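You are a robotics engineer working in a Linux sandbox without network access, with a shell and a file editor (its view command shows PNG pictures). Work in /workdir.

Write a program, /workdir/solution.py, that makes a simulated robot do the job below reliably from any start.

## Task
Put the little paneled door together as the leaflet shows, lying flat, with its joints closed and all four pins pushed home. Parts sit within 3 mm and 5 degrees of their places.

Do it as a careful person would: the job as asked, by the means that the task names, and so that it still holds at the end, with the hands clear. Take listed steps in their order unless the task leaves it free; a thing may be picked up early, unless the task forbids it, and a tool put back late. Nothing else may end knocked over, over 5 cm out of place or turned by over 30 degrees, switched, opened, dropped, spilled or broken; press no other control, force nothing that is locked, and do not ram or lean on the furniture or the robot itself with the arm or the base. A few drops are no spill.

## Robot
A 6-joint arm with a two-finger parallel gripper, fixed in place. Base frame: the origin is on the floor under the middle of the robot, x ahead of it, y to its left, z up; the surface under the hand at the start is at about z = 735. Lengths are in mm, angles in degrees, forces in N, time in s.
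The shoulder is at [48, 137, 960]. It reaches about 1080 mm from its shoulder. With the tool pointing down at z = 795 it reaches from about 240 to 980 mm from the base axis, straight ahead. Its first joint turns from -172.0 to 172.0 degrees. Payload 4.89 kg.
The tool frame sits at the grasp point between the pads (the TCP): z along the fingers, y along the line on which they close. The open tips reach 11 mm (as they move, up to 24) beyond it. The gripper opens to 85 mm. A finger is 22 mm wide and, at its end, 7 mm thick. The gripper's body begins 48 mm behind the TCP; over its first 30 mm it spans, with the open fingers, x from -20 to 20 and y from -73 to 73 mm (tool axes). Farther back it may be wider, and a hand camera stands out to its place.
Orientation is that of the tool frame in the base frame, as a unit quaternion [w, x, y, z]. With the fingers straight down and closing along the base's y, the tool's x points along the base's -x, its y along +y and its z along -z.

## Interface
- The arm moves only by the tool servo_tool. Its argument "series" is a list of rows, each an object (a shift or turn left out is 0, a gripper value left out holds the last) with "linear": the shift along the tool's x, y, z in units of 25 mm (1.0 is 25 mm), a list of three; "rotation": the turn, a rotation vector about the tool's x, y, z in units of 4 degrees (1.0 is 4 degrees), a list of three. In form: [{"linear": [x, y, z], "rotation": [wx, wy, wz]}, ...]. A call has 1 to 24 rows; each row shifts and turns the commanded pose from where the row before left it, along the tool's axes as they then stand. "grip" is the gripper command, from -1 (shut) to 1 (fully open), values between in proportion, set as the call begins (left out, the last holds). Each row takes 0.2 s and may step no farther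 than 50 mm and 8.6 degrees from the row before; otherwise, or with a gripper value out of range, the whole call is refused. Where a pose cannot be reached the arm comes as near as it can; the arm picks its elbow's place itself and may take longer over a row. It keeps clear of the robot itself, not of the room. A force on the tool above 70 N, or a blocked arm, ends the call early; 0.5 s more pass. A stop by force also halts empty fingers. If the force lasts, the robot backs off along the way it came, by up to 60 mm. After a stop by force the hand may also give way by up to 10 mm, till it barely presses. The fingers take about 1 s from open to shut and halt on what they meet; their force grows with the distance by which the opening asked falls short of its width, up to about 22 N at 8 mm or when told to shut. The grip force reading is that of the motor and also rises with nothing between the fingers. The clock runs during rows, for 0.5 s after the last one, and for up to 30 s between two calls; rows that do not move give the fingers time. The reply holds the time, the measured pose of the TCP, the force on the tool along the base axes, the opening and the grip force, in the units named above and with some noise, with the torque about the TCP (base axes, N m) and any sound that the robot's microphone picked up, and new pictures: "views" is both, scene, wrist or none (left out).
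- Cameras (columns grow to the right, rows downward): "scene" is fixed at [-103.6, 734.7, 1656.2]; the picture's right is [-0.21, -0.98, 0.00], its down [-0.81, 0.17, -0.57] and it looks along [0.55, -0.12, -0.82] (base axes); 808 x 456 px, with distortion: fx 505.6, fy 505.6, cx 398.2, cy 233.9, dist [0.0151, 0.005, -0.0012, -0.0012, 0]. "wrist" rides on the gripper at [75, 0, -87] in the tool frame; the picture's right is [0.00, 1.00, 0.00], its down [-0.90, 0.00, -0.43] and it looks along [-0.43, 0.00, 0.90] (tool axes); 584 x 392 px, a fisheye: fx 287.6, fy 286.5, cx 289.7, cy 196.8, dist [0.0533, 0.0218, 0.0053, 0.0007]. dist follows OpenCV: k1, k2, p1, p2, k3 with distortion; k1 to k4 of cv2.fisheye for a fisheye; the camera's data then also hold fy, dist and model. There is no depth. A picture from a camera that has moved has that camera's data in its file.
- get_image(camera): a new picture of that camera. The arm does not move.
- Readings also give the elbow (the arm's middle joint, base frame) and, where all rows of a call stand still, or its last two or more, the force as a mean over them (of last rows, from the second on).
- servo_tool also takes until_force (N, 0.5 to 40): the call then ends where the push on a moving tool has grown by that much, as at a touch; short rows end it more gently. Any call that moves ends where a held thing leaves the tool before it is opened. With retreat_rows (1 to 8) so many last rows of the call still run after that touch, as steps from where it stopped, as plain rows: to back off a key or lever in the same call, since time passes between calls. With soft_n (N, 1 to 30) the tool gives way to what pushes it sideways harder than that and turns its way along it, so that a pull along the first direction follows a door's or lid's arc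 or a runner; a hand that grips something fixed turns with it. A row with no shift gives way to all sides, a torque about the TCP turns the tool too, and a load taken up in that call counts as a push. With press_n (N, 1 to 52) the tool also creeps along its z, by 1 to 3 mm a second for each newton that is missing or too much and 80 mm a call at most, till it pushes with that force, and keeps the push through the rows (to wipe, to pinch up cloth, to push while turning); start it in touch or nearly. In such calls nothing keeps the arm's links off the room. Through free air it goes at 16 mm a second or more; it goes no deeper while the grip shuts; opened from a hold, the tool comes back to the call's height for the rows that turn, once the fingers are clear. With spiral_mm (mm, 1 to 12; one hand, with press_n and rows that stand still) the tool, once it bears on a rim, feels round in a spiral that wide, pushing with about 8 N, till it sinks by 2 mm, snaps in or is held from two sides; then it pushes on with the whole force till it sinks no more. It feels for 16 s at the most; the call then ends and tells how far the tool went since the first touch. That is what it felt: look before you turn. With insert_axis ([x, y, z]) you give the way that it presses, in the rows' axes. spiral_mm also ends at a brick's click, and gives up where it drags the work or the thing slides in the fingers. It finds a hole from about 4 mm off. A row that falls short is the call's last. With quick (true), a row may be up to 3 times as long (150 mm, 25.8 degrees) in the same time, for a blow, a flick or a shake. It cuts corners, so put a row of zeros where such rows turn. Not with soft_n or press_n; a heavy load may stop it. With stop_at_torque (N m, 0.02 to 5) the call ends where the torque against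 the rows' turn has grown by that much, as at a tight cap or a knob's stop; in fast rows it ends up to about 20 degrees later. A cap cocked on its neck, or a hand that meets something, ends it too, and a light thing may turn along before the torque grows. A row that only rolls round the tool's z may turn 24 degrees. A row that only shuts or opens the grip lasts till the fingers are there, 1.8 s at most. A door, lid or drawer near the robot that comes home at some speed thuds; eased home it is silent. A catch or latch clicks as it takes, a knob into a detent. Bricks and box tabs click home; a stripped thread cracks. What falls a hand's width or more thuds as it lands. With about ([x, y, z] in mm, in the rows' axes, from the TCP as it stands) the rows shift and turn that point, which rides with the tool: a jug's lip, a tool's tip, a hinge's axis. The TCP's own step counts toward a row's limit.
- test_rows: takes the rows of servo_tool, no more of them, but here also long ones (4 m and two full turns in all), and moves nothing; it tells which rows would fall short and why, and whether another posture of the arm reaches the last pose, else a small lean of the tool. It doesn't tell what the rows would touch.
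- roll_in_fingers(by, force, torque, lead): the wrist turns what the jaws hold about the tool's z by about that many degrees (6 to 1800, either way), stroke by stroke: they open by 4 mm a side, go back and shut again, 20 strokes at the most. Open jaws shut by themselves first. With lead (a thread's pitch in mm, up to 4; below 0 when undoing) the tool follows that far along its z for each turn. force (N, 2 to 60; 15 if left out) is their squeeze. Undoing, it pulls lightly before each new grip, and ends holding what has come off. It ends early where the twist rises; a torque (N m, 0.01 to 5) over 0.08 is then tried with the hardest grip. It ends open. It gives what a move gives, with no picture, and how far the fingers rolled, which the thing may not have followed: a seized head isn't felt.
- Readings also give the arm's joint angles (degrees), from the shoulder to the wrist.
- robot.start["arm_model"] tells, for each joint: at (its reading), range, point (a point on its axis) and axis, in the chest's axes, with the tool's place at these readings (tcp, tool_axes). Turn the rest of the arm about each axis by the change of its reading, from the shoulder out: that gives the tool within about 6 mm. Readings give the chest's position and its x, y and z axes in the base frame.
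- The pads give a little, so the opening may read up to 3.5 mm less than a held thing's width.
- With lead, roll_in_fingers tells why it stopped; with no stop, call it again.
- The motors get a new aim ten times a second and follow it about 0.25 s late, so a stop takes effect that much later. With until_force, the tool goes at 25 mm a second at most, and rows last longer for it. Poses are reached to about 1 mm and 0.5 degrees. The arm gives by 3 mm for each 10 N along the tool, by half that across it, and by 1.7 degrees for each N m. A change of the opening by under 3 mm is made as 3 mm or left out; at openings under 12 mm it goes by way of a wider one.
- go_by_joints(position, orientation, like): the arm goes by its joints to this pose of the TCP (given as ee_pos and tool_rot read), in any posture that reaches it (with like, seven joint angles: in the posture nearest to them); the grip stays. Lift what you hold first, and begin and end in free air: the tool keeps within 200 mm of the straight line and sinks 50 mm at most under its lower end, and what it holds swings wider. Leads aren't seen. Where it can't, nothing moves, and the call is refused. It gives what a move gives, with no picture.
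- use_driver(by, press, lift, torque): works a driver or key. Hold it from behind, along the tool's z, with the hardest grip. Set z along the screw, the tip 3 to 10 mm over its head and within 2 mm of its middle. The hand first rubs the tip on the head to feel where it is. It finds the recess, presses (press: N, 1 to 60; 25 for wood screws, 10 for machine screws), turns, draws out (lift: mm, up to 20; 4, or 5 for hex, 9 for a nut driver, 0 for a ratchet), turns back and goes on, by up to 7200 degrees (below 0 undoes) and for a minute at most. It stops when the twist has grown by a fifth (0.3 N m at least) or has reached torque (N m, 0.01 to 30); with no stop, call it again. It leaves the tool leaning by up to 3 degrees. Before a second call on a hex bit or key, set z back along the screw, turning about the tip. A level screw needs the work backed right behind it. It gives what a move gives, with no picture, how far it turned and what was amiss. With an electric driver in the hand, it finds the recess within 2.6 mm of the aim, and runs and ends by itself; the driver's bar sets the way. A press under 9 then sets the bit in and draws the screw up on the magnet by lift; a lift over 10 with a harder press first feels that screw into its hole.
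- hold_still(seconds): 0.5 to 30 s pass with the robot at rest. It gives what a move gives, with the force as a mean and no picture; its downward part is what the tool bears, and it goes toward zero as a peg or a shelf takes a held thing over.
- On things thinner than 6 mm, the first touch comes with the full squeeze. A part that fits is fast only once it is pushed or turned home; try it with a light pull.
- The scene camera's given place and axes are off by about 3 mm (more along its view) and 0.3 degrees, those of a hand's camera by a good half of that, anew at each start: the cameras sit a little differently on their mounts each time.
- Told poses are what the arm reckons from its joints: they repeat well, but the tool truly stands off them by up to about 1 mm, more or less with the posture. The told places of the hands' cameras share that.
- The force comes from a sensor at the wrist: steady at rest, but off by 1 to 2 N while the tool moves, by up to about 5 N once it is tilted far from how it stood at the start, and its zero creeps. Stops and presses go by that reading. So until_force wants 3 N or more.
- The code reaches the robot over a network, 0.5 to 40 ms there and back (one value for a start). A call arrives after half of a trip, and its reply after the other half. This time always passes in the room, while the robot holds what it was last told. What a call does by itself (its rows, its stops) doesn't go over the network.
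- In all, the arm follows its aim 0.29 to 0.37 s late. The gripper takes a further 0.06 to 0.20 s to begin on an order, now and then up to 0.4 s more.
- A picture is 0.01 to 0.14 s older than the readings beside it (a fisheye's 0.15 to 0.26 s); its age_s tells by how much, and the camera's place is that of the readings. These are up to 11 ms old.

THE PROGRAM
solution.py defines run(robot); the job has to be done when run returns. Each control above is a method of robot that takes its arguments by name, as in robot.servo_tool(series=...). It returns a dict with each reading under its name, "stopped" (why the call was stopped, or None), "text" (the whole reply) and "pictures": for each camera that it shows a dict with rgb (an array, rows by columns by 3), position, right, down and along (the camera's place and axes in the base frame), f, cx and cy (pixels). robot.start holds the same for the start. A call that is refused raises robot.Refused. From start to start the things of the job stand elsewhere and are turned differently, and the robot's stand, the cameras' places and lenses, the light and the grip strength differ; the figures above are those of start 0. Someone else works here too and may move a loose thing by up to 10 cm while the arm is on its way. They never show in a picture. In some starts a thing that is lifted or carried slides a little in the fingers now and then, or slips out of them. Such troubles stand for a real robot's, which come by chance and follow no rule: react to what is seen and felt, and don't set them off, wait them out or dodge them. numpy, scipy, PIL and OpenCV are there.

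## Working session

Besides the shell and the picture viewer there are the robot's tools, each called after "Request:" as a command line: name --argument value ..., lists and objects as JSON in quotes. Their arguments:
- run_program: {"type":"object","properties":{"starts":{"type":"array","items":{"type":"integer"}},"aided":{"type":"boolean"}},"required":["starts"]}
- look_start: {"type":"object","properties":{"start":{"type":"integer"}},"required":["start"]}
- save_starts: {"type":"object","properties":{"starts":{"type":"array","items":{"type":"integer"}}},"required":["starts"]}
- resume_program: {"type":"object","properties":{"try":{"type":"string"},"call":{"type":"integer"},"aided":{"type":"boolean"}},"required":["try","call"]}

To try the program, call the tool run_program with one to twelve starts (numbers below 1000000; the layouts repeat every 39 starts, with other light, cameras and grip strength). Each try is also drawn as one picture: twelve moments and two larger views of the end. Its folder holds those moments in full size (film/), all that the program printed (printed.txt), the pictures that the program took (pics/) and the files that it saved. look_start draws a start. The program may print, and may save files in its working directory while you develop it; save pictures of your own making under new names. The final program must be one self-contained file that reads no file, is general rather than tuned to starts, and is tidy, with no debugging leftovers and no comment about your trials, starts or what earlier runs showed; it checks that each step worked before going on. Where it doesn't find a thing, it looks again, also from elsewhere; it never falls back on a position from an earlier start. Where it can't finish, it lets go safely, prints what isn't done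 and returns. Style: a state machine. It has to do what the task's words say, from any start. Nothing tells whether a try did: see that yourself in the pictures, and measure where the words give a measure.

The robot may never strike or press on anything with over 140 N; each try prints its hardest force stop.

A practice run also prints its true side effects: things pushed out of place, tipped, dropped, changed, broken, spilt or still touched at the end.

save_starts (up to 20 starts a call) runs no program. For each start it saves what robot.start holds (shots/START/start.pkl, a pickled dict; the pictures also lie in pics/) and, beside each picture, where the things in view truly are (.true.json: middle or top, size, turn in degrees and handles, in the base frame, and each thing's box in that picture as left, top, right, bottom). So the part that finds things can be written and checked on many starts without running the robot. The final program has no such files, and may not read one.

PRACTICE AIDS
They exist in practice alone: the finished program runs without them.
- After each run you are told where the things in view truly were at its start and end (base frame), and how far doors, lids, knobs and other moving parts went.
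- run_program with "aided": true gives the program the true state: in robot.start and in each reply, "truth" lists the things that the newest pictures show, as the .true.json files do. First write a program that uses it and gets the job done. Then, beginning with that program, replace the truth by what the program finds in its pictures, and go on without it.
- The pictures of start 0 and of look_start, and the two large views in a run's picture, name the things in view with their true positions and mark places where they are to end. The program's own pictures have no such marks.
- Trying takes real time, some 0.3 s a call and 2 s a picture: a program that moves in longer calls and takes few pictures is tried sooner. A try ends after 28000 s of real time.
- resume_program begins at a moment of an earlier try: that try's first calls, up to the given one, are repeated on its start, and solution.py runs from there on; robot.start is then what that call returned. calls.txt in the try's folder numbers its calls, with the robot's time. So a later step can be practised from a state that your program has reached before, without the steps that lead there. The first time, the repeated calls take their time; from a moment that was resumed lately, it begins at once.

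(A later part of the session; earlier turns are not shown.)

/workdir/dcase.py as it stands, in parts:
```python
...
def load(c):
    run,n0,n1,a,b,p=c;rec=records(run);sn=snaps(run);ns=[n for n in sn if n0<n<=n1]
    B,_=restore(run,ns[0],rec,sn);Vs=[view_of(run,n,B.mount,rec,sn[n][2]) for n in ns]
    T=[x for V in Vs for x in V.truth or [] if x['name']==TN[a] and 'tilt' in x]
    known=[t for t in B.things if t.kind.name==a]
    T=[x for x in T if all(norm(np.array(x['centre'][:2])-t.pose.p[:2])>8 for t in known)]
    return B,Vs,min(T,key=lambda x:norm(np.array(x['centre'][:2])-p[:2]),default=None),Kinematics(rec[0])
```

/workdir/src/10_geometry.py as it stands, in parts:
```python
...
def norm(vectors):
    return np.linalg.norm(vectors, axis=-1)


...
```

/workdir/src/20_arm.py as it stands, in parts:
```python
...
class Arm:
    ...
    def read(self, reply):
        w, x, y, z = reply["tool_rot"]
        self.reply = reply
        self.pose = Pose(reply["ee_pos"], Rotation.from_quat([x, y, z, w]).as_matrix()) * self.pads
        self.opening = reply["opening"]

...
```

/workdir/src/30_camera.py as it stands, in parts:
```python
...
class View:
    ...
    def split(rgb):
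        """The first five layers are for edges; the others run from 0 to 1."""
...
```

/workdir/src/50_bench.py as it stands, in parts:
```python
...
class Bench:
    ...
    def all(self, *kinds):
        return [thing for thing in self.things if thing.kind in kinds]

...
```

Request:
run_program --starts '[95,93]' --aided true

```text
start 95: the program ran to its end; ended at 660 s after 330 calls; force stops 0; side effects: none; picture: runs/046_start95/film.png
truly, at the start (base frame, mm): knob stile middle [444.0, 609.0, 756.0], turned 135.0 degrees; drilled end rail middle [353.0, 779.0, 746.0], turned -59.0 degrees; drilled end rail middle [641.0, 476.0, 746.0], turned 66.0 degrees; double-grooved rail middle [296.0, 593.0, 746.0], turned -21.0 degrees; raised panel middle [330.0, 928.0, 746.0], turned -31.0 degrees; raised panel middle [397.0, 516.0, 746.0], turned 137.0 degrees; walnut pin middle [255.0, 873.0, 751.0], turned 26.0 degrees; walnut pin middle [120.0, 764.0, 751.0], turned 9.0 degrees; walnut pin middle [516.0, 479.0, 751.0], turned -99.0 degrees; walnut pin middle [224.0, 836.0, 751.0], turned 113.0 degrees; pin holder middle [233.0, 710.0, 750.0], turned -51.0 degrees; cherry sample middle [147.0, 962.0, 743.0], turned -54.0 degrees
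truly, at the end (base frame, mm): knob stile middle [442.0, 601.0, 756.0], turned 129.0 degrees; drilled end rail middle [437.0, 712.0, 746.0], turned -51.0 degrees; drilled end rail middle [549.0, 571.0, 746.0], turned 129.0 degrees; double-grooved rail middle [493.0, 641.0, 746.0], turned -51.0 degrees; raised panel middle [521.0, 606.0, 746.0], turned -51.0 degrees; raised panel middle [464.0, 676.0, 746.0], turned 129.0 degrees; walnut pin middle [483.0, 749.0, 753.0], turned -26.0 degrees; walnut pin middle [502.0, 533.0, 753.0], turned -10.0 degrees; walnut pin middle [596.0, 608.0, 753.0], turned -96.0 degrees; walnut pin middle [390.0, 675.0, 753.0], turned 77.0 degrees; hinge stile middle [544.0, 682.0, 746.0], turned -51.0 degrees; pin holder middle [233.0, 710.0, 750.0], turned -52.0 degrees; leaflet middle [651.0, 824.0, 868.0], turned -54.0 degrees
truly, parts that move: brown mailer right inner wall turns from 90 (shut) to 0 (open) degrees: -0 at the start, -0 to -0 on the way, -0 at the end; brown mailer right wall top turns from 90 (shut) to 0 (open) degrees: -0 at the start, -0 to -0 on the way, -0 at the end; brown mailer right back ear turns from 90 (shut) to 0 (open) degrees: 0 at the start, 0 to 0 on the way, 0 at the end; brown mailer right outer wall turns from 90 (shut) to 0 (open) degrees: -0 at the start, -0 to -0 on the way, -0 at the end; brown mailer right front ear turns from 90 (shut) to 0 (open) degrees: -0 at the start, -0 to -0 on the way, -0 at the end
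While fitting the three rails: the knob stile is not where it was.
The door is put together.

start 93: the program ran to its end; ended at 594 s after 301 calls; force stops 0; side effects: none; picture: runs/046_start93/film.png
truly, at the start (base frame, mm): knob stile middle [359.0, 575.0, 756.0], turned -60.0 degrees; drilled end rail middle [359.0, 822.0, 746.0], turned -45.0 degrees; drilled end rail middle [602.0, 384.0, 746.0], turned 114.0 degrees; double-grooved rail middle [506.0, 586.0, 746.0], turned 26.0 degrees; raised panel middle [229.0, 878.0, 746.0], turned 13.0 degrees; raised panel middle [700.0, 523.0, 746.0], turned -125.0 degrees; walnut pin middle [143.0, 809.0, 751.0], turned -1.0 degrees; walnut pin middle [193.0, 787.0, 751.0], turned 144.0 degrees; walnut pin middle [210.0, 638.0, 751.0], turned -121.0 degrees; walnut pin middle [423.0, 950.0, 751.0], turned 71.0 degrees; turned spacer middle [653.0, 222.0, 755.0], turned -51.0 degrees; hinge stile middle [543.0, 682.0, 746.0], turned -51.0 degrees; large drill bushing middle [737.0, 265.0, 757.0], turned -51.0 degrees; medium drill bushing middle [758.0, 309.0, 757.0], turned -51.0 degrees; turned spacer middle [686.0, 157.0, 755.0], turned -51.0 degrees; small drill bushing middle [785.0, 276.0, 757.0], turned -52.0 degrees
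truly, at the end (base frame, mm): knob stile middle [442.0, 601.0, 756.0], turned 129.0 degrees; drilled end rail middle [437.0, 712.0, 746.0], turned -52.0 degrees; drilled end rail middle [549.0, 571.0, 746.0], turned 129.0 degrees; double-grooved rail middle [493.0, 641.0, 746.0], turned -51.0 degrees; raised panel middle [466.0, 677.0, 746.0], turned -52.0 degrees; raised panel middle [521.0, 607.0, 746.0], turned -51.0 degrees; walnut pin middle [501.0, 533.0, 753.0], turned -38.0 degrees; walnut pin middle [483.0, 749.0, 753.0], turned 107.0 degrees; walnut pin middle [390.0, 674.0, 753.0], turned -142.0 degrees; walnut pin middle [596.0, 608.0, 753.0], turned 65.0 degrees; hinge stile middle [544.0, 682.0, 746.0], turned -51.0 degrees; pin holder middle [233.0, 710.0, 750.0], turned -51.0 degrees; leaflet middle [667.0, 837.0, 868.0], turned -50.0 degrees
truly, parts that move: brown mailer right inner wall turns from 90 (shut) to 0 (open) degrees: -0 at the start, -0 to -0 on the way, -0 at the end; brown mailer right lid wing turns from 90 (shut) to 0 (open) degrees: 0 at the start, 0 to 0 on the way, 0 at the end; brown mailer right wall top turns from 90 (shut) to 0 (open) degrees: -0 at the start, -0 to -0 on the way, -0 at the end; brown mailer right outer wall turns from 90 (shut) to 0 (open) degrees: -0 at the start, -0 to -0 on the way, -0 at the end; brown mailer right back ear turns from 90 (shut) to 0 (open) degrees: 0 at the start, 0 to 0 on the way, 0 at the end
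While sliding in the two panels: a move ended early (stopped in row 4: the held thing left the tool; the commanded pose is now the measured one).
The door is put together.
```

```bash
cd /workdir && python3 - <<'E'
import json,glob,numpy as np
u=np.array([0.624,-0.781]);v=np.array([0.781,0.624]);o=np.array([544,682])
for run in ('045_start95','045_start93'):
    print(run)
    fs=sorted(glob.glob(f'runs/{run}/pics/*_wrist.json'))
    print(len(fs), json.load(open(fs[0])).keys())
    print(open(f'runs/{run}/calls.txt').read().count('\n'))
E
awk '{printf "%s:%s ", $1,$2}' runs/045_start93/calls.txt | cut -c1-6000; ls runs/045_start93/pics | head -200 | tr '\n' ' '
```

```text
045_start95
137 dict_keys(['position', 'right', 'down', 'along', 'f', 'cx', 'cy', 'fy', 'dist', 'model', 'age_s'])
289
045_start93
424 dict_keys(['position', 'right', 'down', 'along', 'f', 'cx', 'cy', 'fy', 'dist', 'model', 'age_s'])
1056
1:0.1 2:2.5 3:3.4 4:6.6 5:7.5 6:9.8 7:10.7 8:14.6 9:15.5 10:18.6 11:19.5 12:21.4 13:22.3 14:25.4 15:26.3 16:30.2 17:31.1 18:65.8 19:66.7 20:71.2 21:72.1 22:74.1 23:76.6 24:78.1 25:79.6 26:83.7 27:86.8 28:88.1 29:89.4 30:91.0 31:91.9 32:97.4 33:98.3 34:99.5 35:102.0 36:104.2 37:105.7 38:109.5 39:112.8 40:114.1 41:115.3 42:116.9 43:117.8 44:119.2 45:120.1 46:121.3 47:123.8 48:125.3 49:126.2 50:129.0 51:130.2 52:131.5 53:132.8 54:133.7 55:136.4 56:137.3 57:138.6 58:141.1 59:143.2 60:144.7 61:147.9 62:151.3 63:152.6 64:153.9 65:155.4 66:156.3 67:157.9 68:158.8 69:160.1 70:162.6 71:164.8 72:165.7 73:168.7 74:169.9 75:171.2 76:172.8 77:173.7 78:177.2 79:178.1 80:179.3 81:181.8 82:183.3 83:184.8 84:188.6 85:191.7 86:192.9 87:194.2 88:195.8 89:196.7 90:198.2 91:199.1 92:200.5 93:203.0 94:205.1 95:206.0 96:208.7 97:210.0 98:211.3 99:212.6 100:213.5 101:218.8 102:219.7 103:225.2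 104:227.3 105:229.1 106:231.6 107:233.0 108:234.5 109:240.1 110:242.6 111:243.4 112:244.4 113:245.3 114:249.8 115:251.1 116:252.4 117:255.5 118:256.4 119:259.3 120:261.2 121:262.3 122:264.6 123:265.4 124:267.1 125:273.2 126:274.1 127:276.0 128:278.5 129:280.0 130:281.5 131:283.6 132:285.1 133:286.0 134:288.5 135:289.4 136:292.6 137:294.4 138:298.4 139:299.2 140:302.4 141:303.2 142:305.3 143:306.2 144:309.3 145:310.2 146:314.1 147:315.0 148:329.4 149:330.2 150:334.2 151:335.1 152:340.6 153:341.7 154:342.6 155:350.1 156:352.4 157:353.3 158:355.2 159:357.7 160:359.2 161:360.7 162:366.2 163:368.3 164:369.2 165:370.2 166:373.5 167:374.8 168:376.1 169:379.8 170:380.7 171:384.1 172:386.2 173:387.2 174:389.5 175:390.4 176:392.1 177:395.5 178:396.4 179:397.6 180:400.0 181:402.2 182:403.7 183:408.5 184:411.7 185:413.0 186:414.2 187:415.7 188:416.6 189:418.2 190:419.1 191:420.4 192:422.9 193:425.1 194:426.0 195:428.8 196:430.1 197:431.4 198:432.5 199:433.4 200:435.4 201:437.2 202:439.7 203:443.9 204:444.7 205:446.0 206:447.7 207:448.6 208:452.6 209:453.5 210:454.7 211:457.2 212:459.3 213:460.8 214:465.6 215:467.5 216:468.4 217:470.3 218:471.2 219:473.6 220:474.5 221:478.4 222:479.3 223:482.4 224:483.3 225:485.3 226:486.1 227:489.3 228:490.1 229:494.1 230:495.0 231:503.7 232:504.6 233:505.9 234:508.4 235:510.6 236:512.0 237:514.0 238:517.2 239:518.5 240:519.8 241:521.3 242:522.2 243:523.9 244:524.8 245:526.1 246:528.6 247:531.0 248:531.9 249:534.8 250:536.0 251:537.3 252:538.9 253:539.8 254:541.7 255:543.4 256:545.9 257:550.0 258:550.9 259:552.2 260:554.4 261:555.2 262:558.8 263:559.7 264:561.6 265:564.1 266:565.6 267:567.1 268:571.4 269:574.8 270:576.3 271:577.6 272:579.1 273:580.0 274:584.6 275:585.5 276:587.0 277:589.5 278:591.0 279:591.9 280:594.7 281:596.0 282:597.3 283:598.9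 284:599.8 285:605.3 286:606.2 287:608.0 288:610.5 289:612.0 290:613.5 291:617.0 292:617.9 293:618.9 294:619.8 295:620.7 296:625.2 297:626.5 298:627.8 299:629.4 300:630.3 301:632.6 302:634.4 303:635.5 304:637.8 305:638.7 306:640.4 307:645.5 308:646.4 309:648.2 310:650.7 311:652.2 312:653.7 313:659.1 314:660.6 315:661.4 316:663.3 317:664.2 318:666.5 319:667.4 320:671.4 321:672.2 322:675.4 323:676.3 324:678.2 325:679.1 326:682.2 327:683.1 328:687.0 329:687.9 330:703.7 331:704.6 332:707.1 333:708.0 334:712.3 335:713.2 336:716.1 337:717.0 338:719.5 339:720.4 340:724.8 341:725.6 342:729.0 343:729.9 344:732.0 345:732.9 346:735.8 347:736.7 348:742.3 349:743.2 350:748.7 351:749.8 352:750.7 353:754.2 354:755.1 355:757.8 356:758.7 357:786.7 358:787.6 359:790.1 360:791.0 361:795.4 362:796.2 363:799.0 364:799.9 365:803.0 366:803.9 367:808.6 368:809.5 369:812.2 370:813.1 371:816.2 372:817.1 373:821.9 374:822.8 375:825.6 376:826.5 377:829.1 378:830.0 379:834.3 380:835.2 381:838.0 382:838.9 383:841.4 384:842.3 385:846.7 386:847.6 387:850.4 388:851.2 389:853.8 390:854.7 391:859.2 392:860.1 393:865.7 394:866.6 395:870.5 396:871.4 397:877.0 398:878.7 399:879.6 400:884.6 401:885.5 402:887.9 403:888.7 404:892.7 405:893.5 406:896.7 407:897.5 408:899.5 409:900.4 410:903.6 411:904.5 412:908.4 413:909.3 414:925.4 415:926.3 416:928.8 417:929.7 418:934.0 419:934.9 420:937.7 421:938.6 422:941.2 423:942.0 424:946.4 425:947.3 426:950.6 427:951.5 428:953.6 429:954.5 430:957.4 431:958.3 432:963.8 433:964.7 434:970.2 435:971.3 436:972.2 437:975.8 438:976.6 439:979.2 440:980.0 441:1008.1 442:1009.0 443:1012.1 444:1013.0 445:1017.8 446:1018.6 447:1021.4 448:1022.3 449:1025.5 450:1026.3 451:1031.1 452:1032.0 453:1034.8 454:1035.7 455:1038.2 456:1039.1 457:1043.4 458:1044.3 459:1047.1 460:1048.0 461:1050.5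 462:1051.4 463:1055.8 464:1056.7 465:1059.5 466:1060.3 467:1062.9 468:1063.8 469:1068.1 470:1069.0 471:1071.8 472:1072.7 473:1075.2 474:1076.1 475:1080.6 476:1081.5 477:1087.1 478:1088.0 479:1092.0 480:1092.9 481:1098.4 482:1100.1 483:1101.0 484:1106.0 485:1106.9 486:1109.2 487:1110.1 488:1114.0 489:1114.9 490:1118.0 491:1118.9 492:1120.8 493:1121.7 494:1124.8 495:1125.7 496:1129.7 497:1130.5 498:1145.9 499:1146.8 500:1149.3 501:1150.2 502:1155.8 503:1161.3 504:1164.9 505:1165.8 506:1171.6 507:1177.1 508:1179.0 509:1179.9 510:1182.4 511:1183.3 512:1187.6 513:1188.5 514:1191.3 515:1192.2 516:1194.8 517:1195.6 518:1200.1 519:1201.0 520:1203.8 521:1204.7 522:1207.2 523:1208.1 524:1212.5 525:1213.3 526:1216.8 527:1217.7 528:1219.8 529:1220.7 530:1223.6 531:1224.5 532:1230.0 533:1230.9 534:1236.5 535:1237.5 536:1238.4 537:1241.9 538:1242.8 539:1245.5 540:1246.4 541:1273.6 542:1274.5 543:1277.6 544:1278.5 545:1283.3 546:1284.2 547:1287.0 548:1287.8 549:1291.0 550:1291.9 551:1296.8 552:1297.7 553:1300.5 554:1301.3 555:1303.9 556:1304.8 557:1309.1 558:1310.0 559:1312.8 560:1313.7 561:1316.2 562:1317.1 563:1321.5 564:1322.4 565:1325.1 566:1326.0 567:1328.5 568:1329.4 569:1333.8 570:1334.7 571:1337.5 572:1338.3 573:1340.9 574:1341.8 575:1346.1 576:1347.0 577:1352.8 578:1353.7 579:1357.7 580:1358.6 581:1364.1 582:1365.8 583:1366.7 584:1368.4 585:1372.3 586:1373.2 587:1375.5 588:1376.4 589:1380.3 590:1381.2 591:1384.3 592:1385.2 593:1387.2 594:1388.0 595:1391.2 596:1392.0 597:1396.1 598:1397.0 599:1412.3
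000_scene.json 000_scene.png 000_wrist.json 000_wrist.png 001_scene.json 001_scene.png 003_wrist.json 003_wrist.png 006_wrist.json 006_wrist.png 008_wrist.json 008_wrist.png 011_wrist.json 011_wrist.png 013_wrist.json 013_wrist.png 016_wrist.json 016_wrist.png 018_wrist.json 018_wrist.png 021_wrist.json 021_wrist.png 024_wrist.json 024_wrist.png 027_wrist.json 027_wrist.png 040_wrist.json 040_wrist.png 043_wrist.json 043_wrist.png 055_wrist.json 055_wrist.png 058_wrist.json 058_wrist.png 068_wrist.json 068_wrist.png 071_wrist.json 071_wrist.png 083_wrist.json 083_wrist.png 085_wrist.json 085_wrist.png 096_wrist.json 096_wrist.png 098_wrist.json 098_wrist.png 1000_wrist.json 1000_wrist.png 1002_wrist.json 1002_wrist.png 1004_wrist.json 1004_wrist.png 1006_wrist.json 1006_wrist.png 1008_wrist.json 1008_wrist.png 1010_wrist.json 1010_wrist.png 1012_wrist.json 1012_wrist.png 1014_wrist.json 1014_wrist.png 1016_wrist.json 1016_wrist.png 1018_wrist.json 1018_wrist.png 1020_wrist.json 1020_wrist.png 1022_wrist.json 1022_wrist.png 1024_wrist.json 1024_wrist.png 1026_wrist.json 1026_wrist.png 1028_wrist.json 1028_wrist.png 1030_wrist.json 1030_wrist.png 1032_wrist.json 1032_wrist.png 1034_wrist.json 1034_wrist.png 1037_wrist.json 1037_wrist.png 1039_wrist.json 1039_wrist.png 1041_wrist.json 1041_wrist.png 1043_wrist.json 1043_wrist.png 1046_wrist.json 1046_wrist.png 1048_wrist.json 1048_wrist.png 1050_wrist.json 1050_wrist.png 1052_wrist.json 1052_wrist.png 1054_wrist.json 1054_wrist.png 1056_wrist.json 1056_wrist.png 1058_wrist.json 1058_wrist.png 1060_wrist.json 1060_wrist.png 1062_wrist.json 1062_wrist.png 1064_wrist.json 1064_wrist.png 1066_wrist.json 1066_wrist.png 1068_wrist.json 1068_wrist.png 1070_wrist.json 1070_wrist.png 1072_wrist.json 1072_wrist.png 1074_wrist.json 1074_wrist.png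 1076_wrist.json 1076_wrist.png 1078_wrist.json 1078_wrist.png 1080_wrist.json 1080_wrist.png 1083_wrist.json 1083_wrist.png 1085_wrist.json 1085_wrist.png 1087_wrist.json 1087_wrist.png 1090_wrist.json 1090_wrist.png 1092_wrist.json 1092_wrist.png 1094_wrist.json 1094_wrist.png 1096_wrist.json 1096_wrist.png 1098_wrist.json 1098_wrist.png 1100_wrist.json 1100_wrist.png 1102_wrist.json 1102_wrist.png 1104_wrist.json 1104_wrist.png 1106_wrist.json 1106_wrist.png 1108_wrist.json 1108_wrist.png 110_wrist.json 110_wrist.png 1110_wrist.json 1110_wrist.png 1112_wrist.json 1112_wrist.png 1114_wrist.json 1114_wrist.png 1116_wrist.json 1116_wrist.png 1118_wrist.json 1118_wrist.png 1120_wrist.json 1120_wrist.png 1122_wrist.json 1122_wrist.png 1124_wrist.json 1124_wrist.png 112_wrist.json 112_wrist.png 123_wrist.json 123_wrist.png 125_wrist.json 125_wrist.png 136_wrist.json 136_wrist.png 144_wrist.json 144_wrist.png 153_wrist.json 153_wrist.png 163_wrist.json 163_wrist.png 165_wrist.json 165_wrist.png 167_wrist.json 167_wrist.png 169_wrist.json 169_wrist.png 172_wrist.json 172_wrist.png 174_wrist.json 174_wrist.png 176_wrist.json 176_wrist.png 179_wrist.json 179_wrist.png 181_wrist.json 181_wrist.png 
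```

```bash
cd /workdir && cat > solution.py <<'E'
import numpy as np
def run(robot):
    s=robot.start
    p=np.array(s['ee_pos'])
    print('ee',p,'door frame u,v',np.round([(p[:2]-[544,682])@np.array(a) for a in ([0.624,-0.781],[0.781,0.624])]),s['tool_rot'],s.get('stopped'))
    robot.get_image(camera='wrist');robot.get_image(camera='scene')
E
```

```text
(no output)
```

Request:
resume_program --try "045_start95" --call 26

```text
start 95: the program ran to its end; ended at 82 s after 2 calls; force stops 0; side effects: door knob stile on the floor; picture: runs/047_start95/film.png
truly, at the start (base frame, mm): knob stile middle [444.0, 609.0, 756.0], turned 135.0 degrees; drilled end rail middle [353.0, 779.0, 746.0], turned -59.0 degrees; drilled end rail middle [641.0, 476.0, 746.0], turned 66.0 degrees; double-grooved rail middle [296.0, 593.0, 746.0], turned -21.0 degrees; raised panel middle [330.0, 928.0, 746.0], turned -31.0 degrees; raised panel middle [397.0, 516.0, 746.0], turned 137.0 degrees; walnut pin middle [255.0, 873.0, 751.0], turned 26.0 degrees; walnut pin middle [120.0, 764.0, 751.0], turned 9.0 degrees; walnut pin middle [516.0, 479.0, 751.0], turned -99.0 degrees; walnut pin middle [224.0, 836.0, 751.0], turned 113.0 degrees; pin holder middle [233.0, 710.0, 750.0], turned -51.0 degrees; cherry sample middle [147.0, 962.0, 743.0], turned -54.0 degrees
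truly, at the end (base frame, mm): knob stile middle [33.0, 325.0, 147.0], turned 25.0 degrees; drilled end rail middle [353.0, 779.0, 746.0], turned -59.0 degrees; drilled end rail middle [641.0, 476.0, 746.0], turned 66.0 degrees; double-grooved rail middle [296.0, 591.0, 746.0], turned -21.0 degrees; raised panel middle [330.0, 928.0, 746.0], turned -31.0 degrees; raised panel middle [397.0, 516.0, 746.0], turned 137.0 degrees; walnut pin middle [255.0, 873.0, 751.0], turned 26.0 degrees; walnut pin middle [120.0, 764.0, 751.0], turned 9.0 degrees; walnut pin middle [516.0, 479.0, 751.0], turned -99.0 degrees; walnut pin middle [224.0, 836.0, 751.0], turned 113.0 degrees; hinge stile middle [542.0, 682.0, 746.0], turned -51.0 degrees; pin holder middle [233.0, 710.0, 750.0], turned -51.0 degrees; turned spacer middle [652.0, 222.0, 755.0], turned -51.0 degrees; medium drill bushing middle [758.0, 309.0, 757.0], turned -51.0 degrees; large drill bushing middle [737.0, 265.0, 757.0], turned -51.0 degrees; leaflet middle [651.0, 824.0, 868.0], turned -54.0 degrees
truly, parts that move: brown mailer right inner wall turns from 90 (shut) to 0 (open) degrees: -0 at the start, -0 to -0 on the way, -0 at the end
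ee [375.2 476.  840.9] door frame u,v [  56. -260.] [0.001, -0.301, 0.954, 0.001] stopped in row 9: the held thing left the tool; the commanded pose is now the measured one
```

Request:
resume_program --try "045_start93" --call 313

```text
start 93: the program ran to its end; ended at 659 s after 2 calls; force stops 0; side effects: door pin1 on the floor; picture: runs/048_start93/film.png
truly, at the start (base frame, mm): knob stile middle [359.0, 575.0, 756.0], turned -60.0 degrees; drilled end rail middle [359.0, 822.0, 746.0], turned -45.0 degrees; drilled end rail middle [602.0, 384.0, 746.0], turned 114.0 degrees; double-grooved rail middle [506.0, 586.0, 746.0], turned 26.0 degrees; raised panel middle [229.0, 878.0, 746.0], turned 13.0 degrees; raised panel middle [700.0, 523.0, 746.0], turned -125.0 degrees; walnut pin middle [143.0, 809.0, 751.0], turned -1.0 degrees; walnut pin middle [193.0, 787.0, 751.0], turned 144.0 degrees; walnut pin middle [210.0, 638.0, 751.0], turned -121.0 degrees; walnut pin middle [423.0, 950.0, 751.0], turned 71.0 degrees; turned spacer middle [653.0, 222.0, 755.0], turned -51.0 degrees; hinge stile middle [543.0, 682.0, 746.0], turned -51.0 degrees; large drill bushing middle [737.0, 265.0, 757.0], turned -51.0 degrees; medium drill bushing middle [758.0, 309.0, 757.0], turned -51.0 degrees; turned spacer middle [686.0, 157.0, 755.0], turned -51.0 degrees; small drill bushing middle [785.0, 276.0, 757.0], turned -52.0 degrees
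truly, at the end (base frame, mm): knob stile middle [442.0, 600.0, 756.0], turned 129.0 degrees; drilled end rail middle [437.0, 712.0, 746.0], turned -51.0 degrees; drilled end rail middle [549.0, 571.0, 746.0], turned 128.0 degrees; double-grooved rail middle [493.0, 641.0, 746.0], turned -51.0 degrees; raised panel middle [465.0, 677.0, 746.0], turned -52.0 degrees; raised panel middle [522.0, 606.0, 746.0], turned -51.0 degrees; walnut pin middle [434.0, 472.0, 742.0], turned 44.0 degrees; walnut pin middle [484.0, 749.0, 753.0], turned 22.0 degrees; walnut pin middle [390.0, 674.0, 753.0], turned -143.0 degrees; walnut pin middle [596.0, 608.0, 753.0], turned 65.0 degrees; hinge stile middle [544.0, 682.0, 746.0], turned -52.0 degrees; pin holder middle [233.0, 710.0, 750.0], turned -51.0 degrees; leaflet middle [667.0, 837.0, 868.0], turned -50.0 degrees; turned spacer middle [653.0, 222.0, 755.0], turned -51.0 degrees; medium drill bushing middle [758.0, 309.0, 757.0], turned -51.0 degrees; large drill bushing middle [737.0, 265.0, 757.0], turned -51.0 degrees
ee [459.8 524.5 837.7] door frame u,v [  70. -164.] [-0.004, -0.328, 0.945, 0.0] stopped in row 24: the held thing left the tool; the commanded pose is now the measured one
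```

```bash
cd /workdir && ls runs/047_start95 runs/047_start95/pics runs/047_start95/film runs/048_start93/pics | tail -60 | tr '\n' ' '
```

```text
runs/047_start95: calls.txt film film.png pics printed.txt solution.py  runs/047_start95/film: 00_0s.png 01_5s.png 02_11s.png 03_17s.png 04_23s.png 05_32s.png 06_65s.png 07_71s.png 08_76s.png 09_82s.png 10_82s.png 11_82s.png  runs/047_start95/pics: 037_wrist.json 037_wrist.png 038_scene.json 038_scene.png  runs/048_start93/pics: 357_wrist.json 357_wrist.png 358_scene.json 358_scene.png 
```

View /workdir/runs/047_start95/film.png

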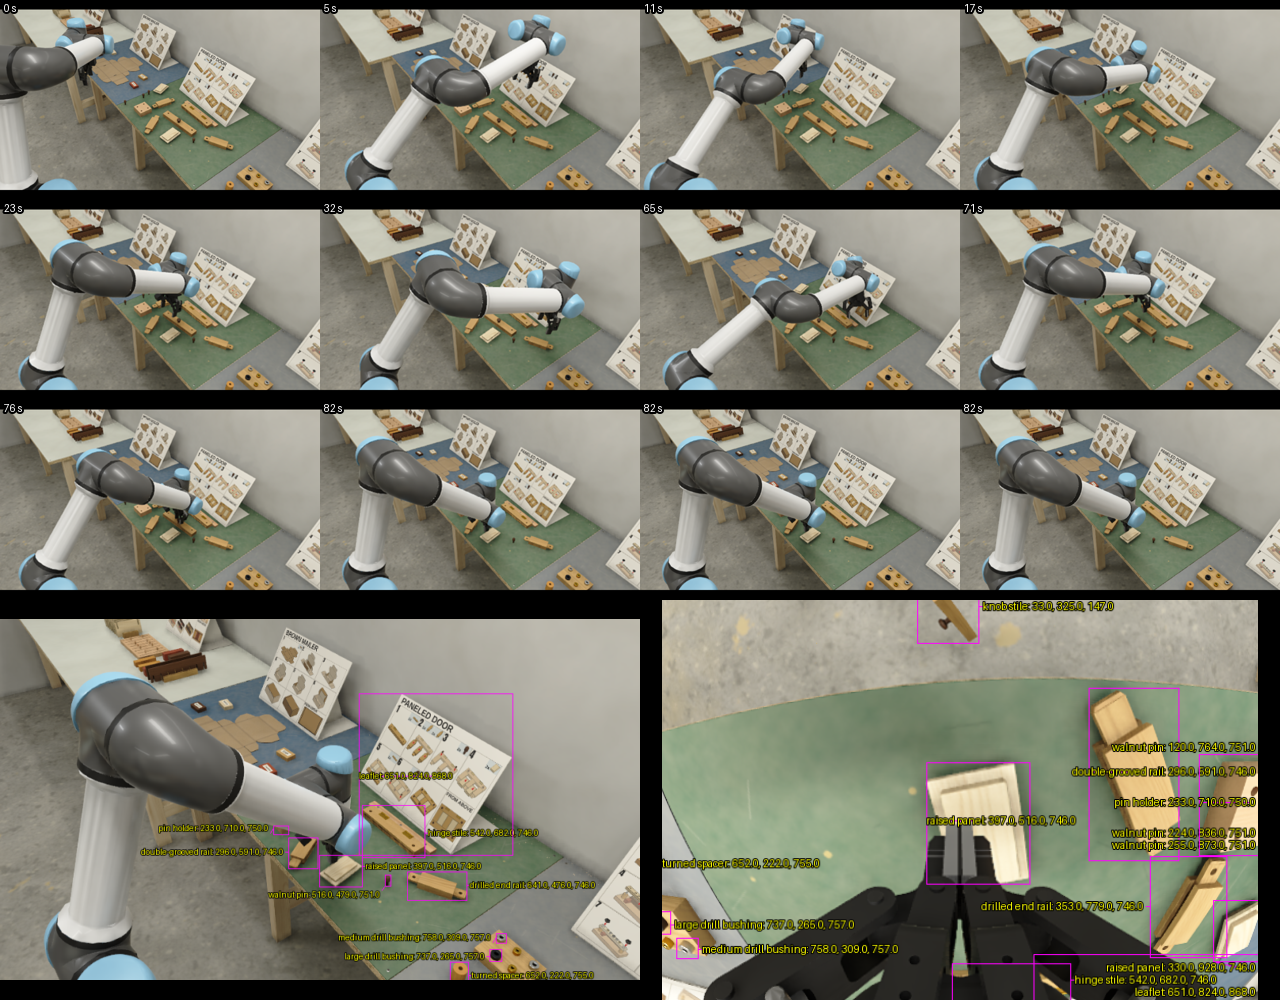

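```bash
cd /workdir && cat > slips.py <<'E'
import pickle,glob,numpy as np,sys
from scipy.spatial.transform import Rotation as R
np.set_printoptions(suppress=True,linewidth=200)
def records(f):
    f=open(f,'rb');out=[]
    while True:
        try: out.append(pickle.load(f))
        except Exception: return out
U=np.array([[0.624,-0.781],[0.781,0.624]]);O=np.array([544,682])
door=lambda p:U@(np.array(p[:2])-O)
names={'hinge stile','knob stile','drilled end rail','double-grooved rail','raised panel','walnut pin'}
rows=[]
for f in sorted(glob.glob('runs/*/replies.pkl')):
    rec=records(f)
    for n in range(1,len(rec)):
        nm,kw,rep=rec[n]
        if rep.get('stopped') and 'left the tool' in rep['stopped']:
            # last grip
            g=max(i for i in range(1,n) if rec[i][1].get('grip')==-1)
            gp=np.array(rec[g][2]['ee_pos'])
            before=[t for i in range(1,n) for t in (rec[i][2].get('truth') or []) if t['name'] in names]
            lastb=[t for i in range(max(1,g-40),g+1) for t in (rec[i][2].get('truth') or []) if t['name'] in names]
            if not lastb: continue
            held=min(lastb[::-1],key=lambda t:np.linalg.norm(np.array(t['centre'][:2])-gp[:2]))
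            after=[t for i in range(n+1,min(n+18,len(rec))) for t in (rec[i][2].get('truth') or []) if t['name']==held['name']]
            olds=[t for t in before if t['name']==held['name']]
            new=[t for t in after if all(np.linalg.norm(np.array(t['centre'])-o['centre'])>3 for o in olds)]
            p=np.array(rep['ee_pos']);w,x,y,z=rep['tool_rot'];A=R.from_quat([x,y,z,w]).as_matrix()
            row=int(rep['stopped'].split('row ')[1].split(':')[0]);st=np.array(kw['series'][min(row,len(kw['series']))-1]['linear'])*25
            if not new: print(f.split('/')[1],n,held['name'],'NOT SEEN',door(p).round());continue
            t=min(new[::-1],key=lambda t:np.linalg.norm(np.array(t['centre'][:2])-p[:2]))
            t=[q for q in new if np.linalg.norm(np.array(q['centre'])-t['centre'])<60][-1]
            d=np.array(t['centre'])-p;d[2]=0
            rows.append((held['name'],np.linalg.norm(d),f.split('/')[1],n,door(p).round(),round(p[2]-735),'tool',(d@A)[:2].round(),'door',(U@d[:2]).round(),'step',st.round(),'end',door(t['centre']).round(),t['centre'][2]))
for r in sorted(rows,key=lambda r:r[:2]): print(r[0][:10],round(r[1]),*r[2:])
pickle.dump(rows,open('/tmp/slips.pkl','wb'))
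E
python3 slips.py | cut -c1-150
```

```text
016_start37 222 raised panel NOT SEEN [ 346. -253.]
017_start7 143 raised panel NOT SEEN [-166.  -99.]
017_start8 29 raised panel NOT SEEN [ 218. -220.]
042_start15 58 drilled end rail NOT SEEN [-224.  -57.]
042_start200 240 raised panel NOT SEEN [-398. -126.]
double-gro 63 016_start22 47 [  76. -258.] 82 tool [ 50. -39.] door [ 48. -42.] step [-19.  15.   0.] end [ 123. -299.] 746.0
drilled en 3 042_start207 57 [-166.  -21.] 82 tool [-2. -1.] door [1. 3.] step [  0.   0. -14.] end [-165.  -18.] 746.0
drilled en 4 041_start22 69 [ 220. -102.] 81 tool [ 2. -4.] door [-2.  4.] step [ -0.   0. -14.] end [219. -98.] 746.0
drilled en 5 042_start63 35 [ -76. -201.] 82 tool [-5. -1.] door [0. 5.] step [  0.  -0. -14.] end [ -76. -196.] 746.0
drilled en 10 042_start63 95 [ 368. -304.] 81 tool [-0. 10.] door [-10.  -1.] step [  0.  -0. -14.] end [ 358. -306.] 746.0
drilled en 41 017_start17 62 [211. -83.] 81 tool [-18. -37.] door [36. 19.] step [ 9. 15.  0.] end [247. -64.] 746.0
knob stile 5 043_start213 88 [216. -88.] 105 tool [-1. -5.] door [ 5. -0.] step [ -0.   0. -14.] end [221. -88.] 756.0
knob stile 5 016_start37 157 [  94. -265.] 105 tool [-5. -1.] door [1. 5.] step [ -0.  -0. -14.] end [  94. -260.] 756.0
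knob stile 15 042_start24 265 [ 279. -267.] 106 tool [ -6. -14.] door [15.  2.] step [  0.  -0. -14.] end [ 294. -265.] 756.0
knob stile 19 042_start207 23 [  14. -109.] 106 tool [ -1. -19.] door [18.  6.] step [ -0.   0. -14.] end [  31. -103.] 756.0
knob stile 24 042_start206 247 [ 294. -186.] 106 tool [-22. -11.] door [12. 21.] step [17.  7.  0.] end [ 306. -165.] 756.0
knob stile 59 042_start200 296 [ 121. -232.] 106 tool [ 17. -57.] door [49. 33.] step [ 1. 21.  0.] end [ 170. -199.] 756.0
knob stile 63 043_start207 288 [ 170. -107.] 107 tool [-17. -61.] door [44. 45.] step [12. 22.  0.] end [214. -62.] 756.0
knob stile 67 016_start22 260 [ 163. -225.] 107 tool [ -2. -67.] door [67.  4.] step [ 4. 14.  0.] end [ 230. -221.] 756.0
raised pan 3 046_start93 153 [223.  24.] 77 tool [2. 3.] door [-2.  2.] step [ -0.   0. -14.] end [220.  26.] 746.0
raised pan 9 043_start207 194 [ 212. -149.] 78 tool [-1.  9.] door [-7. -6.] step [ -0.  -0. -14.] end [ 205. -155.] 746.0
raised pan 59 043_start213 247 [  92. -136.] 78 tool [16. 57.] door [-57. -17.] step [ -6. -21.   1.] end [  36. -153.] 746.0
raised pan 60 041_start22 228 [ 106. -307.] 78 tool [  9. -59.] door [ 57. -20.] step [ 1. 23.  0.] end [ 162. -327.] 746.0
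walnut pin 23 042_start200 110 [-184. -350.] 113 tool [ -6. -22.] door [17. 15.] step [ 3. 22.  0.] end [-167. -335.] 742.0
walnut pin 43 042_start201 134 [ 702. -396.] 111 tool [27. 34.] door [-43.  -5.] step [-15. -20.   0.] end [ 659. -401.] 742.0
```

```bash
cd /workdir && cat > solution.py <<'E'
import numpy as np
def run(robot):
    U=np.array([[0.624,-0.781],[0.781,0.624]]);O=np.array([544,682])
    for i in range(22):
        r=robot.get_image(camera='wrist') if i%2==0 else robot.get_image(camera='scene')
        for t in r.get('truth') or []:
            if t['name']=='walnut pin' and t['centre'][2]<750: print(round(r['time_s'],2),(U@(np.array(t['centre'][:2])-O)).round(),t['centre'][2],t.get('yaw'),t.get('tilt'),t.get('size'))
        if i%2: robot.servo_tool(series=[{'linear':[0,0,0]}])
E
```

```text
(no output)
```

Request:
resume_program --try "045_start93" --call 313 --aided true

```text
start 93: the program crashed; ended at 658 s after 1 calls; force stops 0; side effects: none; picture: runs/049_start93/film.png
truly, at the start (base frame, mm): knob stile middle [359.0, 575.0, 756.0], turned -60.0 degrees; drilled end rail middle [359.0, 822.0, 746.0], turned -45.0 degrees; drilled end rail middle [602.0, 384.0, 746.0], turned 114.0 degrees; double-grooved rail middle [506.0, 586.0, 746.0], turned 26.0 degrees; raised panel middle [229.0, 878.0, 746.0], turned 13.0 degrees; raised panel middle [700.0, 523.0, 746.0], turned -125.0 degrees; walnut pin middle [143.0, 809.0, 751.0], turned -1.0 degrees; walnut pin middle [193.0, 787.0, 751.0], turned 144.0 degrees; walnut pin middle [210.0, 638.0, 751.0], turned -121.0 degrees; walnut pin middle [423.0, 950.0, 751.0], turned 71.0 degrees; turned spacer middle [653.0, 222.0, 755.0], turned -51.0 degrees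; hinge stile middle [543.0, 682.0, 746.0], turned -51.0 degrees; large drill bushing middle [737.0, 265.0, 757.0], turned -51.0 degrees; medium drill bushing middle [758.0, 309.0, 757.0], turned -51.0 degrees; turned spacer middle [686.0, 157.0, 755.0], turned -51.0 degrees; small drill bushing middle [785.0, 276.0, 757.0], turned -52.0 degrees
truly, at the end (base frame, mm): knob stile middle [442.0, 600.0, 756.0], turned 129.0 degrees; drilled end rail middle [437.0, 712.0, 746.0], turned -51.0 degrees; drilled end rail middle [549.0, 571.0, 746.0], turned 128.0 degrees; double-grooved rail middle [493.0, 641.0, 746.0], turned -51.0 degrees; raised panel middle [465.0, 677.0, 746.0], turned -52.0 degrees; raised panel middle [522.0, 606.0, 746.0], turned -51.0 degrees; walnut pin middle [369.0, 584.0, 741.0], turned 14.0 degrees; walnut pin middle [484.0, 749.0, 753.0], turned 22.0 degrees; walnut pin middle [390.0, 674.0, 753.0], turned -143.0 degrees; walnut pin middle [596.0, 608.0, 753.0], turned 65.0 degrees; hinge stile middle [544.0, 682.0, 746.0], turned -52.0 degrees; pin holder middle [233.0, 710.0, 750.0], turned -51.0 degrees; leaflet middle [667.0, 837.0, 868.0], turned -50.0 degrees; turned spacer middle [653.0, 222.0, 755.0], turned -51.0 degrees; medium drill bushing middle [758.0, 309.0, 757.0], turned -51.0 degrees
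Traceback (most recent call last):
  File "solution.py", line 7, in run
    if t['name']=='walnut pin' and t['centre'][2]<750: print(round(r['time_s'],2),(U@(np.array(t['centre'][:2])-O)).round(),t['centre'][2],t.get('yaw'),t.get('tilt'),t.get('size'))
                                                                   ~^^^^^^^^^^
KeyError: 'time_s'
```

```bash
cd /workdir && cat > solution.py <<'E'
import numpy as np
def run(robot):
    U=np.array([[0.624,-0.781],[0.781,0.624]]);O=np.array([544,682])
    print(robot.start['time_s'],robot.start['ee_pos'],robot.start['stopped'])
    for i in range(8):
        r=robot.get_image(camera='wrist') if i%2==0 else robot.servo_tool(series=[{'linear':[0,0,0]}],views='both')
        for t in r.get('truth') or []:
            if t['name']=='walnut pin' and t['centre'][2]<750: print(r.get('time_s'),(U@(np.array(t['centre'][:2])-O)).round(),t['centre'][2],t.get('yaw'),t.get('tilt'),t.get('size'))
E
```

```text
(no output)
```

Request:
resume_program --try "045_start93" --call 313 --aided true

```text
start 93: the program ran to its end; ended at 663 s after 8 calls; force stops 0; side effects: door pin1 is still touched; picture: runs/050_start93/film.png
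truly, at the start (base frame, mm): knob stile middle [359.0, 575.0, 756.0], turned -60.0 degrees; drilled end rail middle [359.0, 822.0, 746.0], turned -45.0 degrees; drilled end rail middle [602.0, 384.0, 746.0], turned 114.0 degrees; double-grooved rail middle [506.0, 586.0, 746.0], turned 26.0 degrees; raised panel middle [229.0, 878.0, 746.0], turned 13.0 degrees; raised panel middle [700.0, 523.0, 746.0], turned -125.0 degrees; walnut pin middle [143.0, 809.0, 751.0], turned -1.0 degrees; walnut pin middle [193.0, 787.0, 751.0], turned 144.0 degrees; walnut pin middle [210.0, 638.0, 751.0], turned -121.0 degrees; walnut pin middle [423.0, 950.0, 751.0], turned 71.0 degrees; turned spacer middle [653.0, 222.0, 755.0], turned -51.0 degrees; hinge stile middle [543.0, 682.0, 746.0], turned -51.0 degrees; large drill bushing middle [737.0, 265.0, 757.0], turned -51.0 degrees; medium drill bushing middle [758.0, 309.0, 757.0], turned -51.0 degrees; turned spacer middle [686.0, 157.0, 755.0], turned -51.0 degrees; small drill bushing middle [785.0, 276.0, 757.0], turned -52.0 degrees
truly, at the end (base frame, mm): knob stile middle [442.0, 600.0, 756.0], turned 129.0 degrees; drilled end rail middle [437.0, 712.0, 746.0], turned -51.0 degrees; drilled end rail middle [549.0, 571.0, 746.0], turned 128.0 degrees; double-grooved rail middle [493.0, 641.0, 746.0], turned -51.0 degrees; raised panel middle [465.0, 677.0, 746.0], turned -52.0 degrees; raised panel middle [522.0, 606.0, 746.0], turned -51.0 degrees; walnut pin middle [461.0, 525.0, 809.0], turned -38.0 degrees; walnut pin middle [484.0, 749.0, 753.0], turned 22.0 degrees; walnut pin middle [390.0, 674.0, 753.0], turned -143.0 degrees; walnut pin middle [596.0, 608.0, 753.0], turned 65.0 degrees; hinge stile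 middle [544.0, 682.0, 746.0], turned -52.0 degrees; pin holder middle [233.0, 710.0, 750.0], turned -51.0 degrees; leaflet middle [667.0, 837.0, 868.0], turned -50.0 degrees; turned spacer middle [653.0, 222.0, 755.0], turned -51.0 degrees; medium drill bushing middle [758.0, 309.0, 757.0], turned -51.0 degrees; large drill bushing middle [737.0, 265.0, 757.0], turned -51.0 degrees
659.2 [460.6, 524.6, 837.5] None
```

```bash
cd /workdir && cat build.sh; cat src/45_door.py | head -80; grep -n "PIN_" src/40_things.py src/45_door.py | head -20; python3 - <<'E'
import pickle
f=open('runs/046_start93/replies.pkl','rb');out=[]
while True:
    try: out.append(pickle.load(f))
    except EOFError: break
print([t for t in out[5][2].get('truth',[]) if 'pin' in t['name']][:1])
E
```

```text
#!/bin/bash
# ./build.sh -> final solution.py ; ./build.sh dev -> with recorder and trace
cd /workdir; cat src/*.py > solution.py; [ "$1" = dev ] && cat devtail.py >> solution.py; python3 -m py_compile solution.py


# ----------------------------------------------------------------------------------------------
# The door
# ----------------------------------------------------------------------------------------------

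class Slot:
    """The place of a flat part in the door; the part slides into it along the door's y.

    It is laid down run_up short of its place, slid in the fingers, and pushed with the fingertips
    over the last push_length.  lane is the half width that the part and the fingers need.
    """

    def __init__(self, kind, x, y, yaw, run_up, push_length, lane, play=1.0, side_play=2.4):
        self.kind, self.pose = kind, flat(x, y, 0, yaw)
        self.run_up, self.push_length, self.play, self.side_play = run_up, push_length, play, side_play
        self.half_width, depth, _ = abs(self.pose.axes @ kind.size)
        self.lane = Solid(box((x - lane, x + lane), (y - run_up - depth - 10, y + depth), (-5, 60)))

    def poses(self, door, short=0.0):
        """The poses that the part may have when it is still short of its place by that much."""
        return [door * flat(0, -short) * self.pose * flat(0, 0, 0, turn) for turn in range(0, 360, self.kind.symmetry)]

    def error(self, door, thing):
        """How far a part is beside its place, short of it, and turned."""
        beside, ahead, _ = door.local(thing.pose.p) - self.pose.p
        return beside, -ahead, wrap(thing.pose.yaw - door.yaw - self.pose.yaw, self.kind.symmetry)

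    def nearest(self, door, thing, short):
        """That one of poses() which a part reaches with the least turning."""
        return min(self.poses(door, short), key=lambda pose: abs(wrap(pose.yaw - thing.pose.yaw)))

    def suits(self, thing):
        return thing.kind is self.kind and thing.freedom is LEVEL

    def lined_up(self, door, thing):
        beside, short, turn = self.error(door, thing)
        return (self.suits(thing) and abs(beside) < self.side_play + 6 and abs(turn) < 6
                and -5 < short < self.run_up + 12)

    def seats(self, door, thing, slack=0.0):
        beside, short, turn = self.error(door, thing)
        skew = abs(np.radians(turn)) * self.kind.size[0] * (self.kind.size[0] > 100)
        return (self.suits(thing) and abs(beside) < self.side_play + slack and abs(turn) < 3 + slack
                and -3.0 - slack < short + skew < self.play + slack)


BATTEN_PLACE = flat(0, 32.7)
HINGE_SLOT = Slot(HINGE_STILE, 0, 0, 0, run_up=30, push_length=45, lane=120, play=3.0, side_play=12.0)
RAIL_SLOTS = [Slot(kind, x, -65, yaw, run_up=40, push_length=0, lane=46)
              for kind, x, yaw in ((MIDDLE_RAIL, 0, 90), (END_RAIL, -90, -90), (END_RAIL, 90, 90))]
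PANEL_SLOTS = [Slot(PANEL, x, -65, 90, run_up=132, push_length=76, lane=57, play=1.6, side_play=4.0) for x in (-45, 45)]
KNOB_SLOT = Slot(KNOB_STILE, 0, -130, 180, run_up=43, push_length=0, lane=120, play=1.2)
INNER_SLOTS = RAIL_SLOTS + PANEL_SLOTS
SLOTS = INNER_SLOTS + [KNOB_SLOT]
PINNED_SLOTS = RAIL_SLOTS[:0:-1]  # in the order of the hinge stile's holes
src/40_things.py:9:PIN_SHANK, PIN_LENGTH = 20.0, 33.0
src/40_things.py:10:PIN_HEAD = (PIN_SHANK + PIN_LENGTH) / 2
src/40_things.py:11:PIN_RESTS = ((90.0, 7.0), (79.0, 8.1))  # the tilts at which a pin can lie, with the height of its head's middle
src/40_things.py:57:        return self.pose([0, 0, PIN_HEAD if self.kind is PIN else THICKNESS / 2])
src/40_things.py:142:PIN = Kind("pin", [Solid(turned((PIN_SHANK, 7), (PIN_LENGTH - 1.3, 7), (PIN_LENGTH, 5.7))),
src/40_things.py:143:                   Solid(turned((0, 2.3), (3, 3.7), (PIN_SHANK, 3.7)))],
src/40_things.py:144:           "dim", [("walnut", np.vstack([ring(0, 0, PIN_HEAD, 4.5, 8), turned((PIN_HEAD, 0))[:1]]))])
[{'name': 'walnut pin', 'centre': [143.0, 809.0, 751.0], 'size': [14.0, 14.0, 33.0], 'yaw': -1.0, 'tilt': 0, 'foot_top_z': [735.0, 768.0]}]
```

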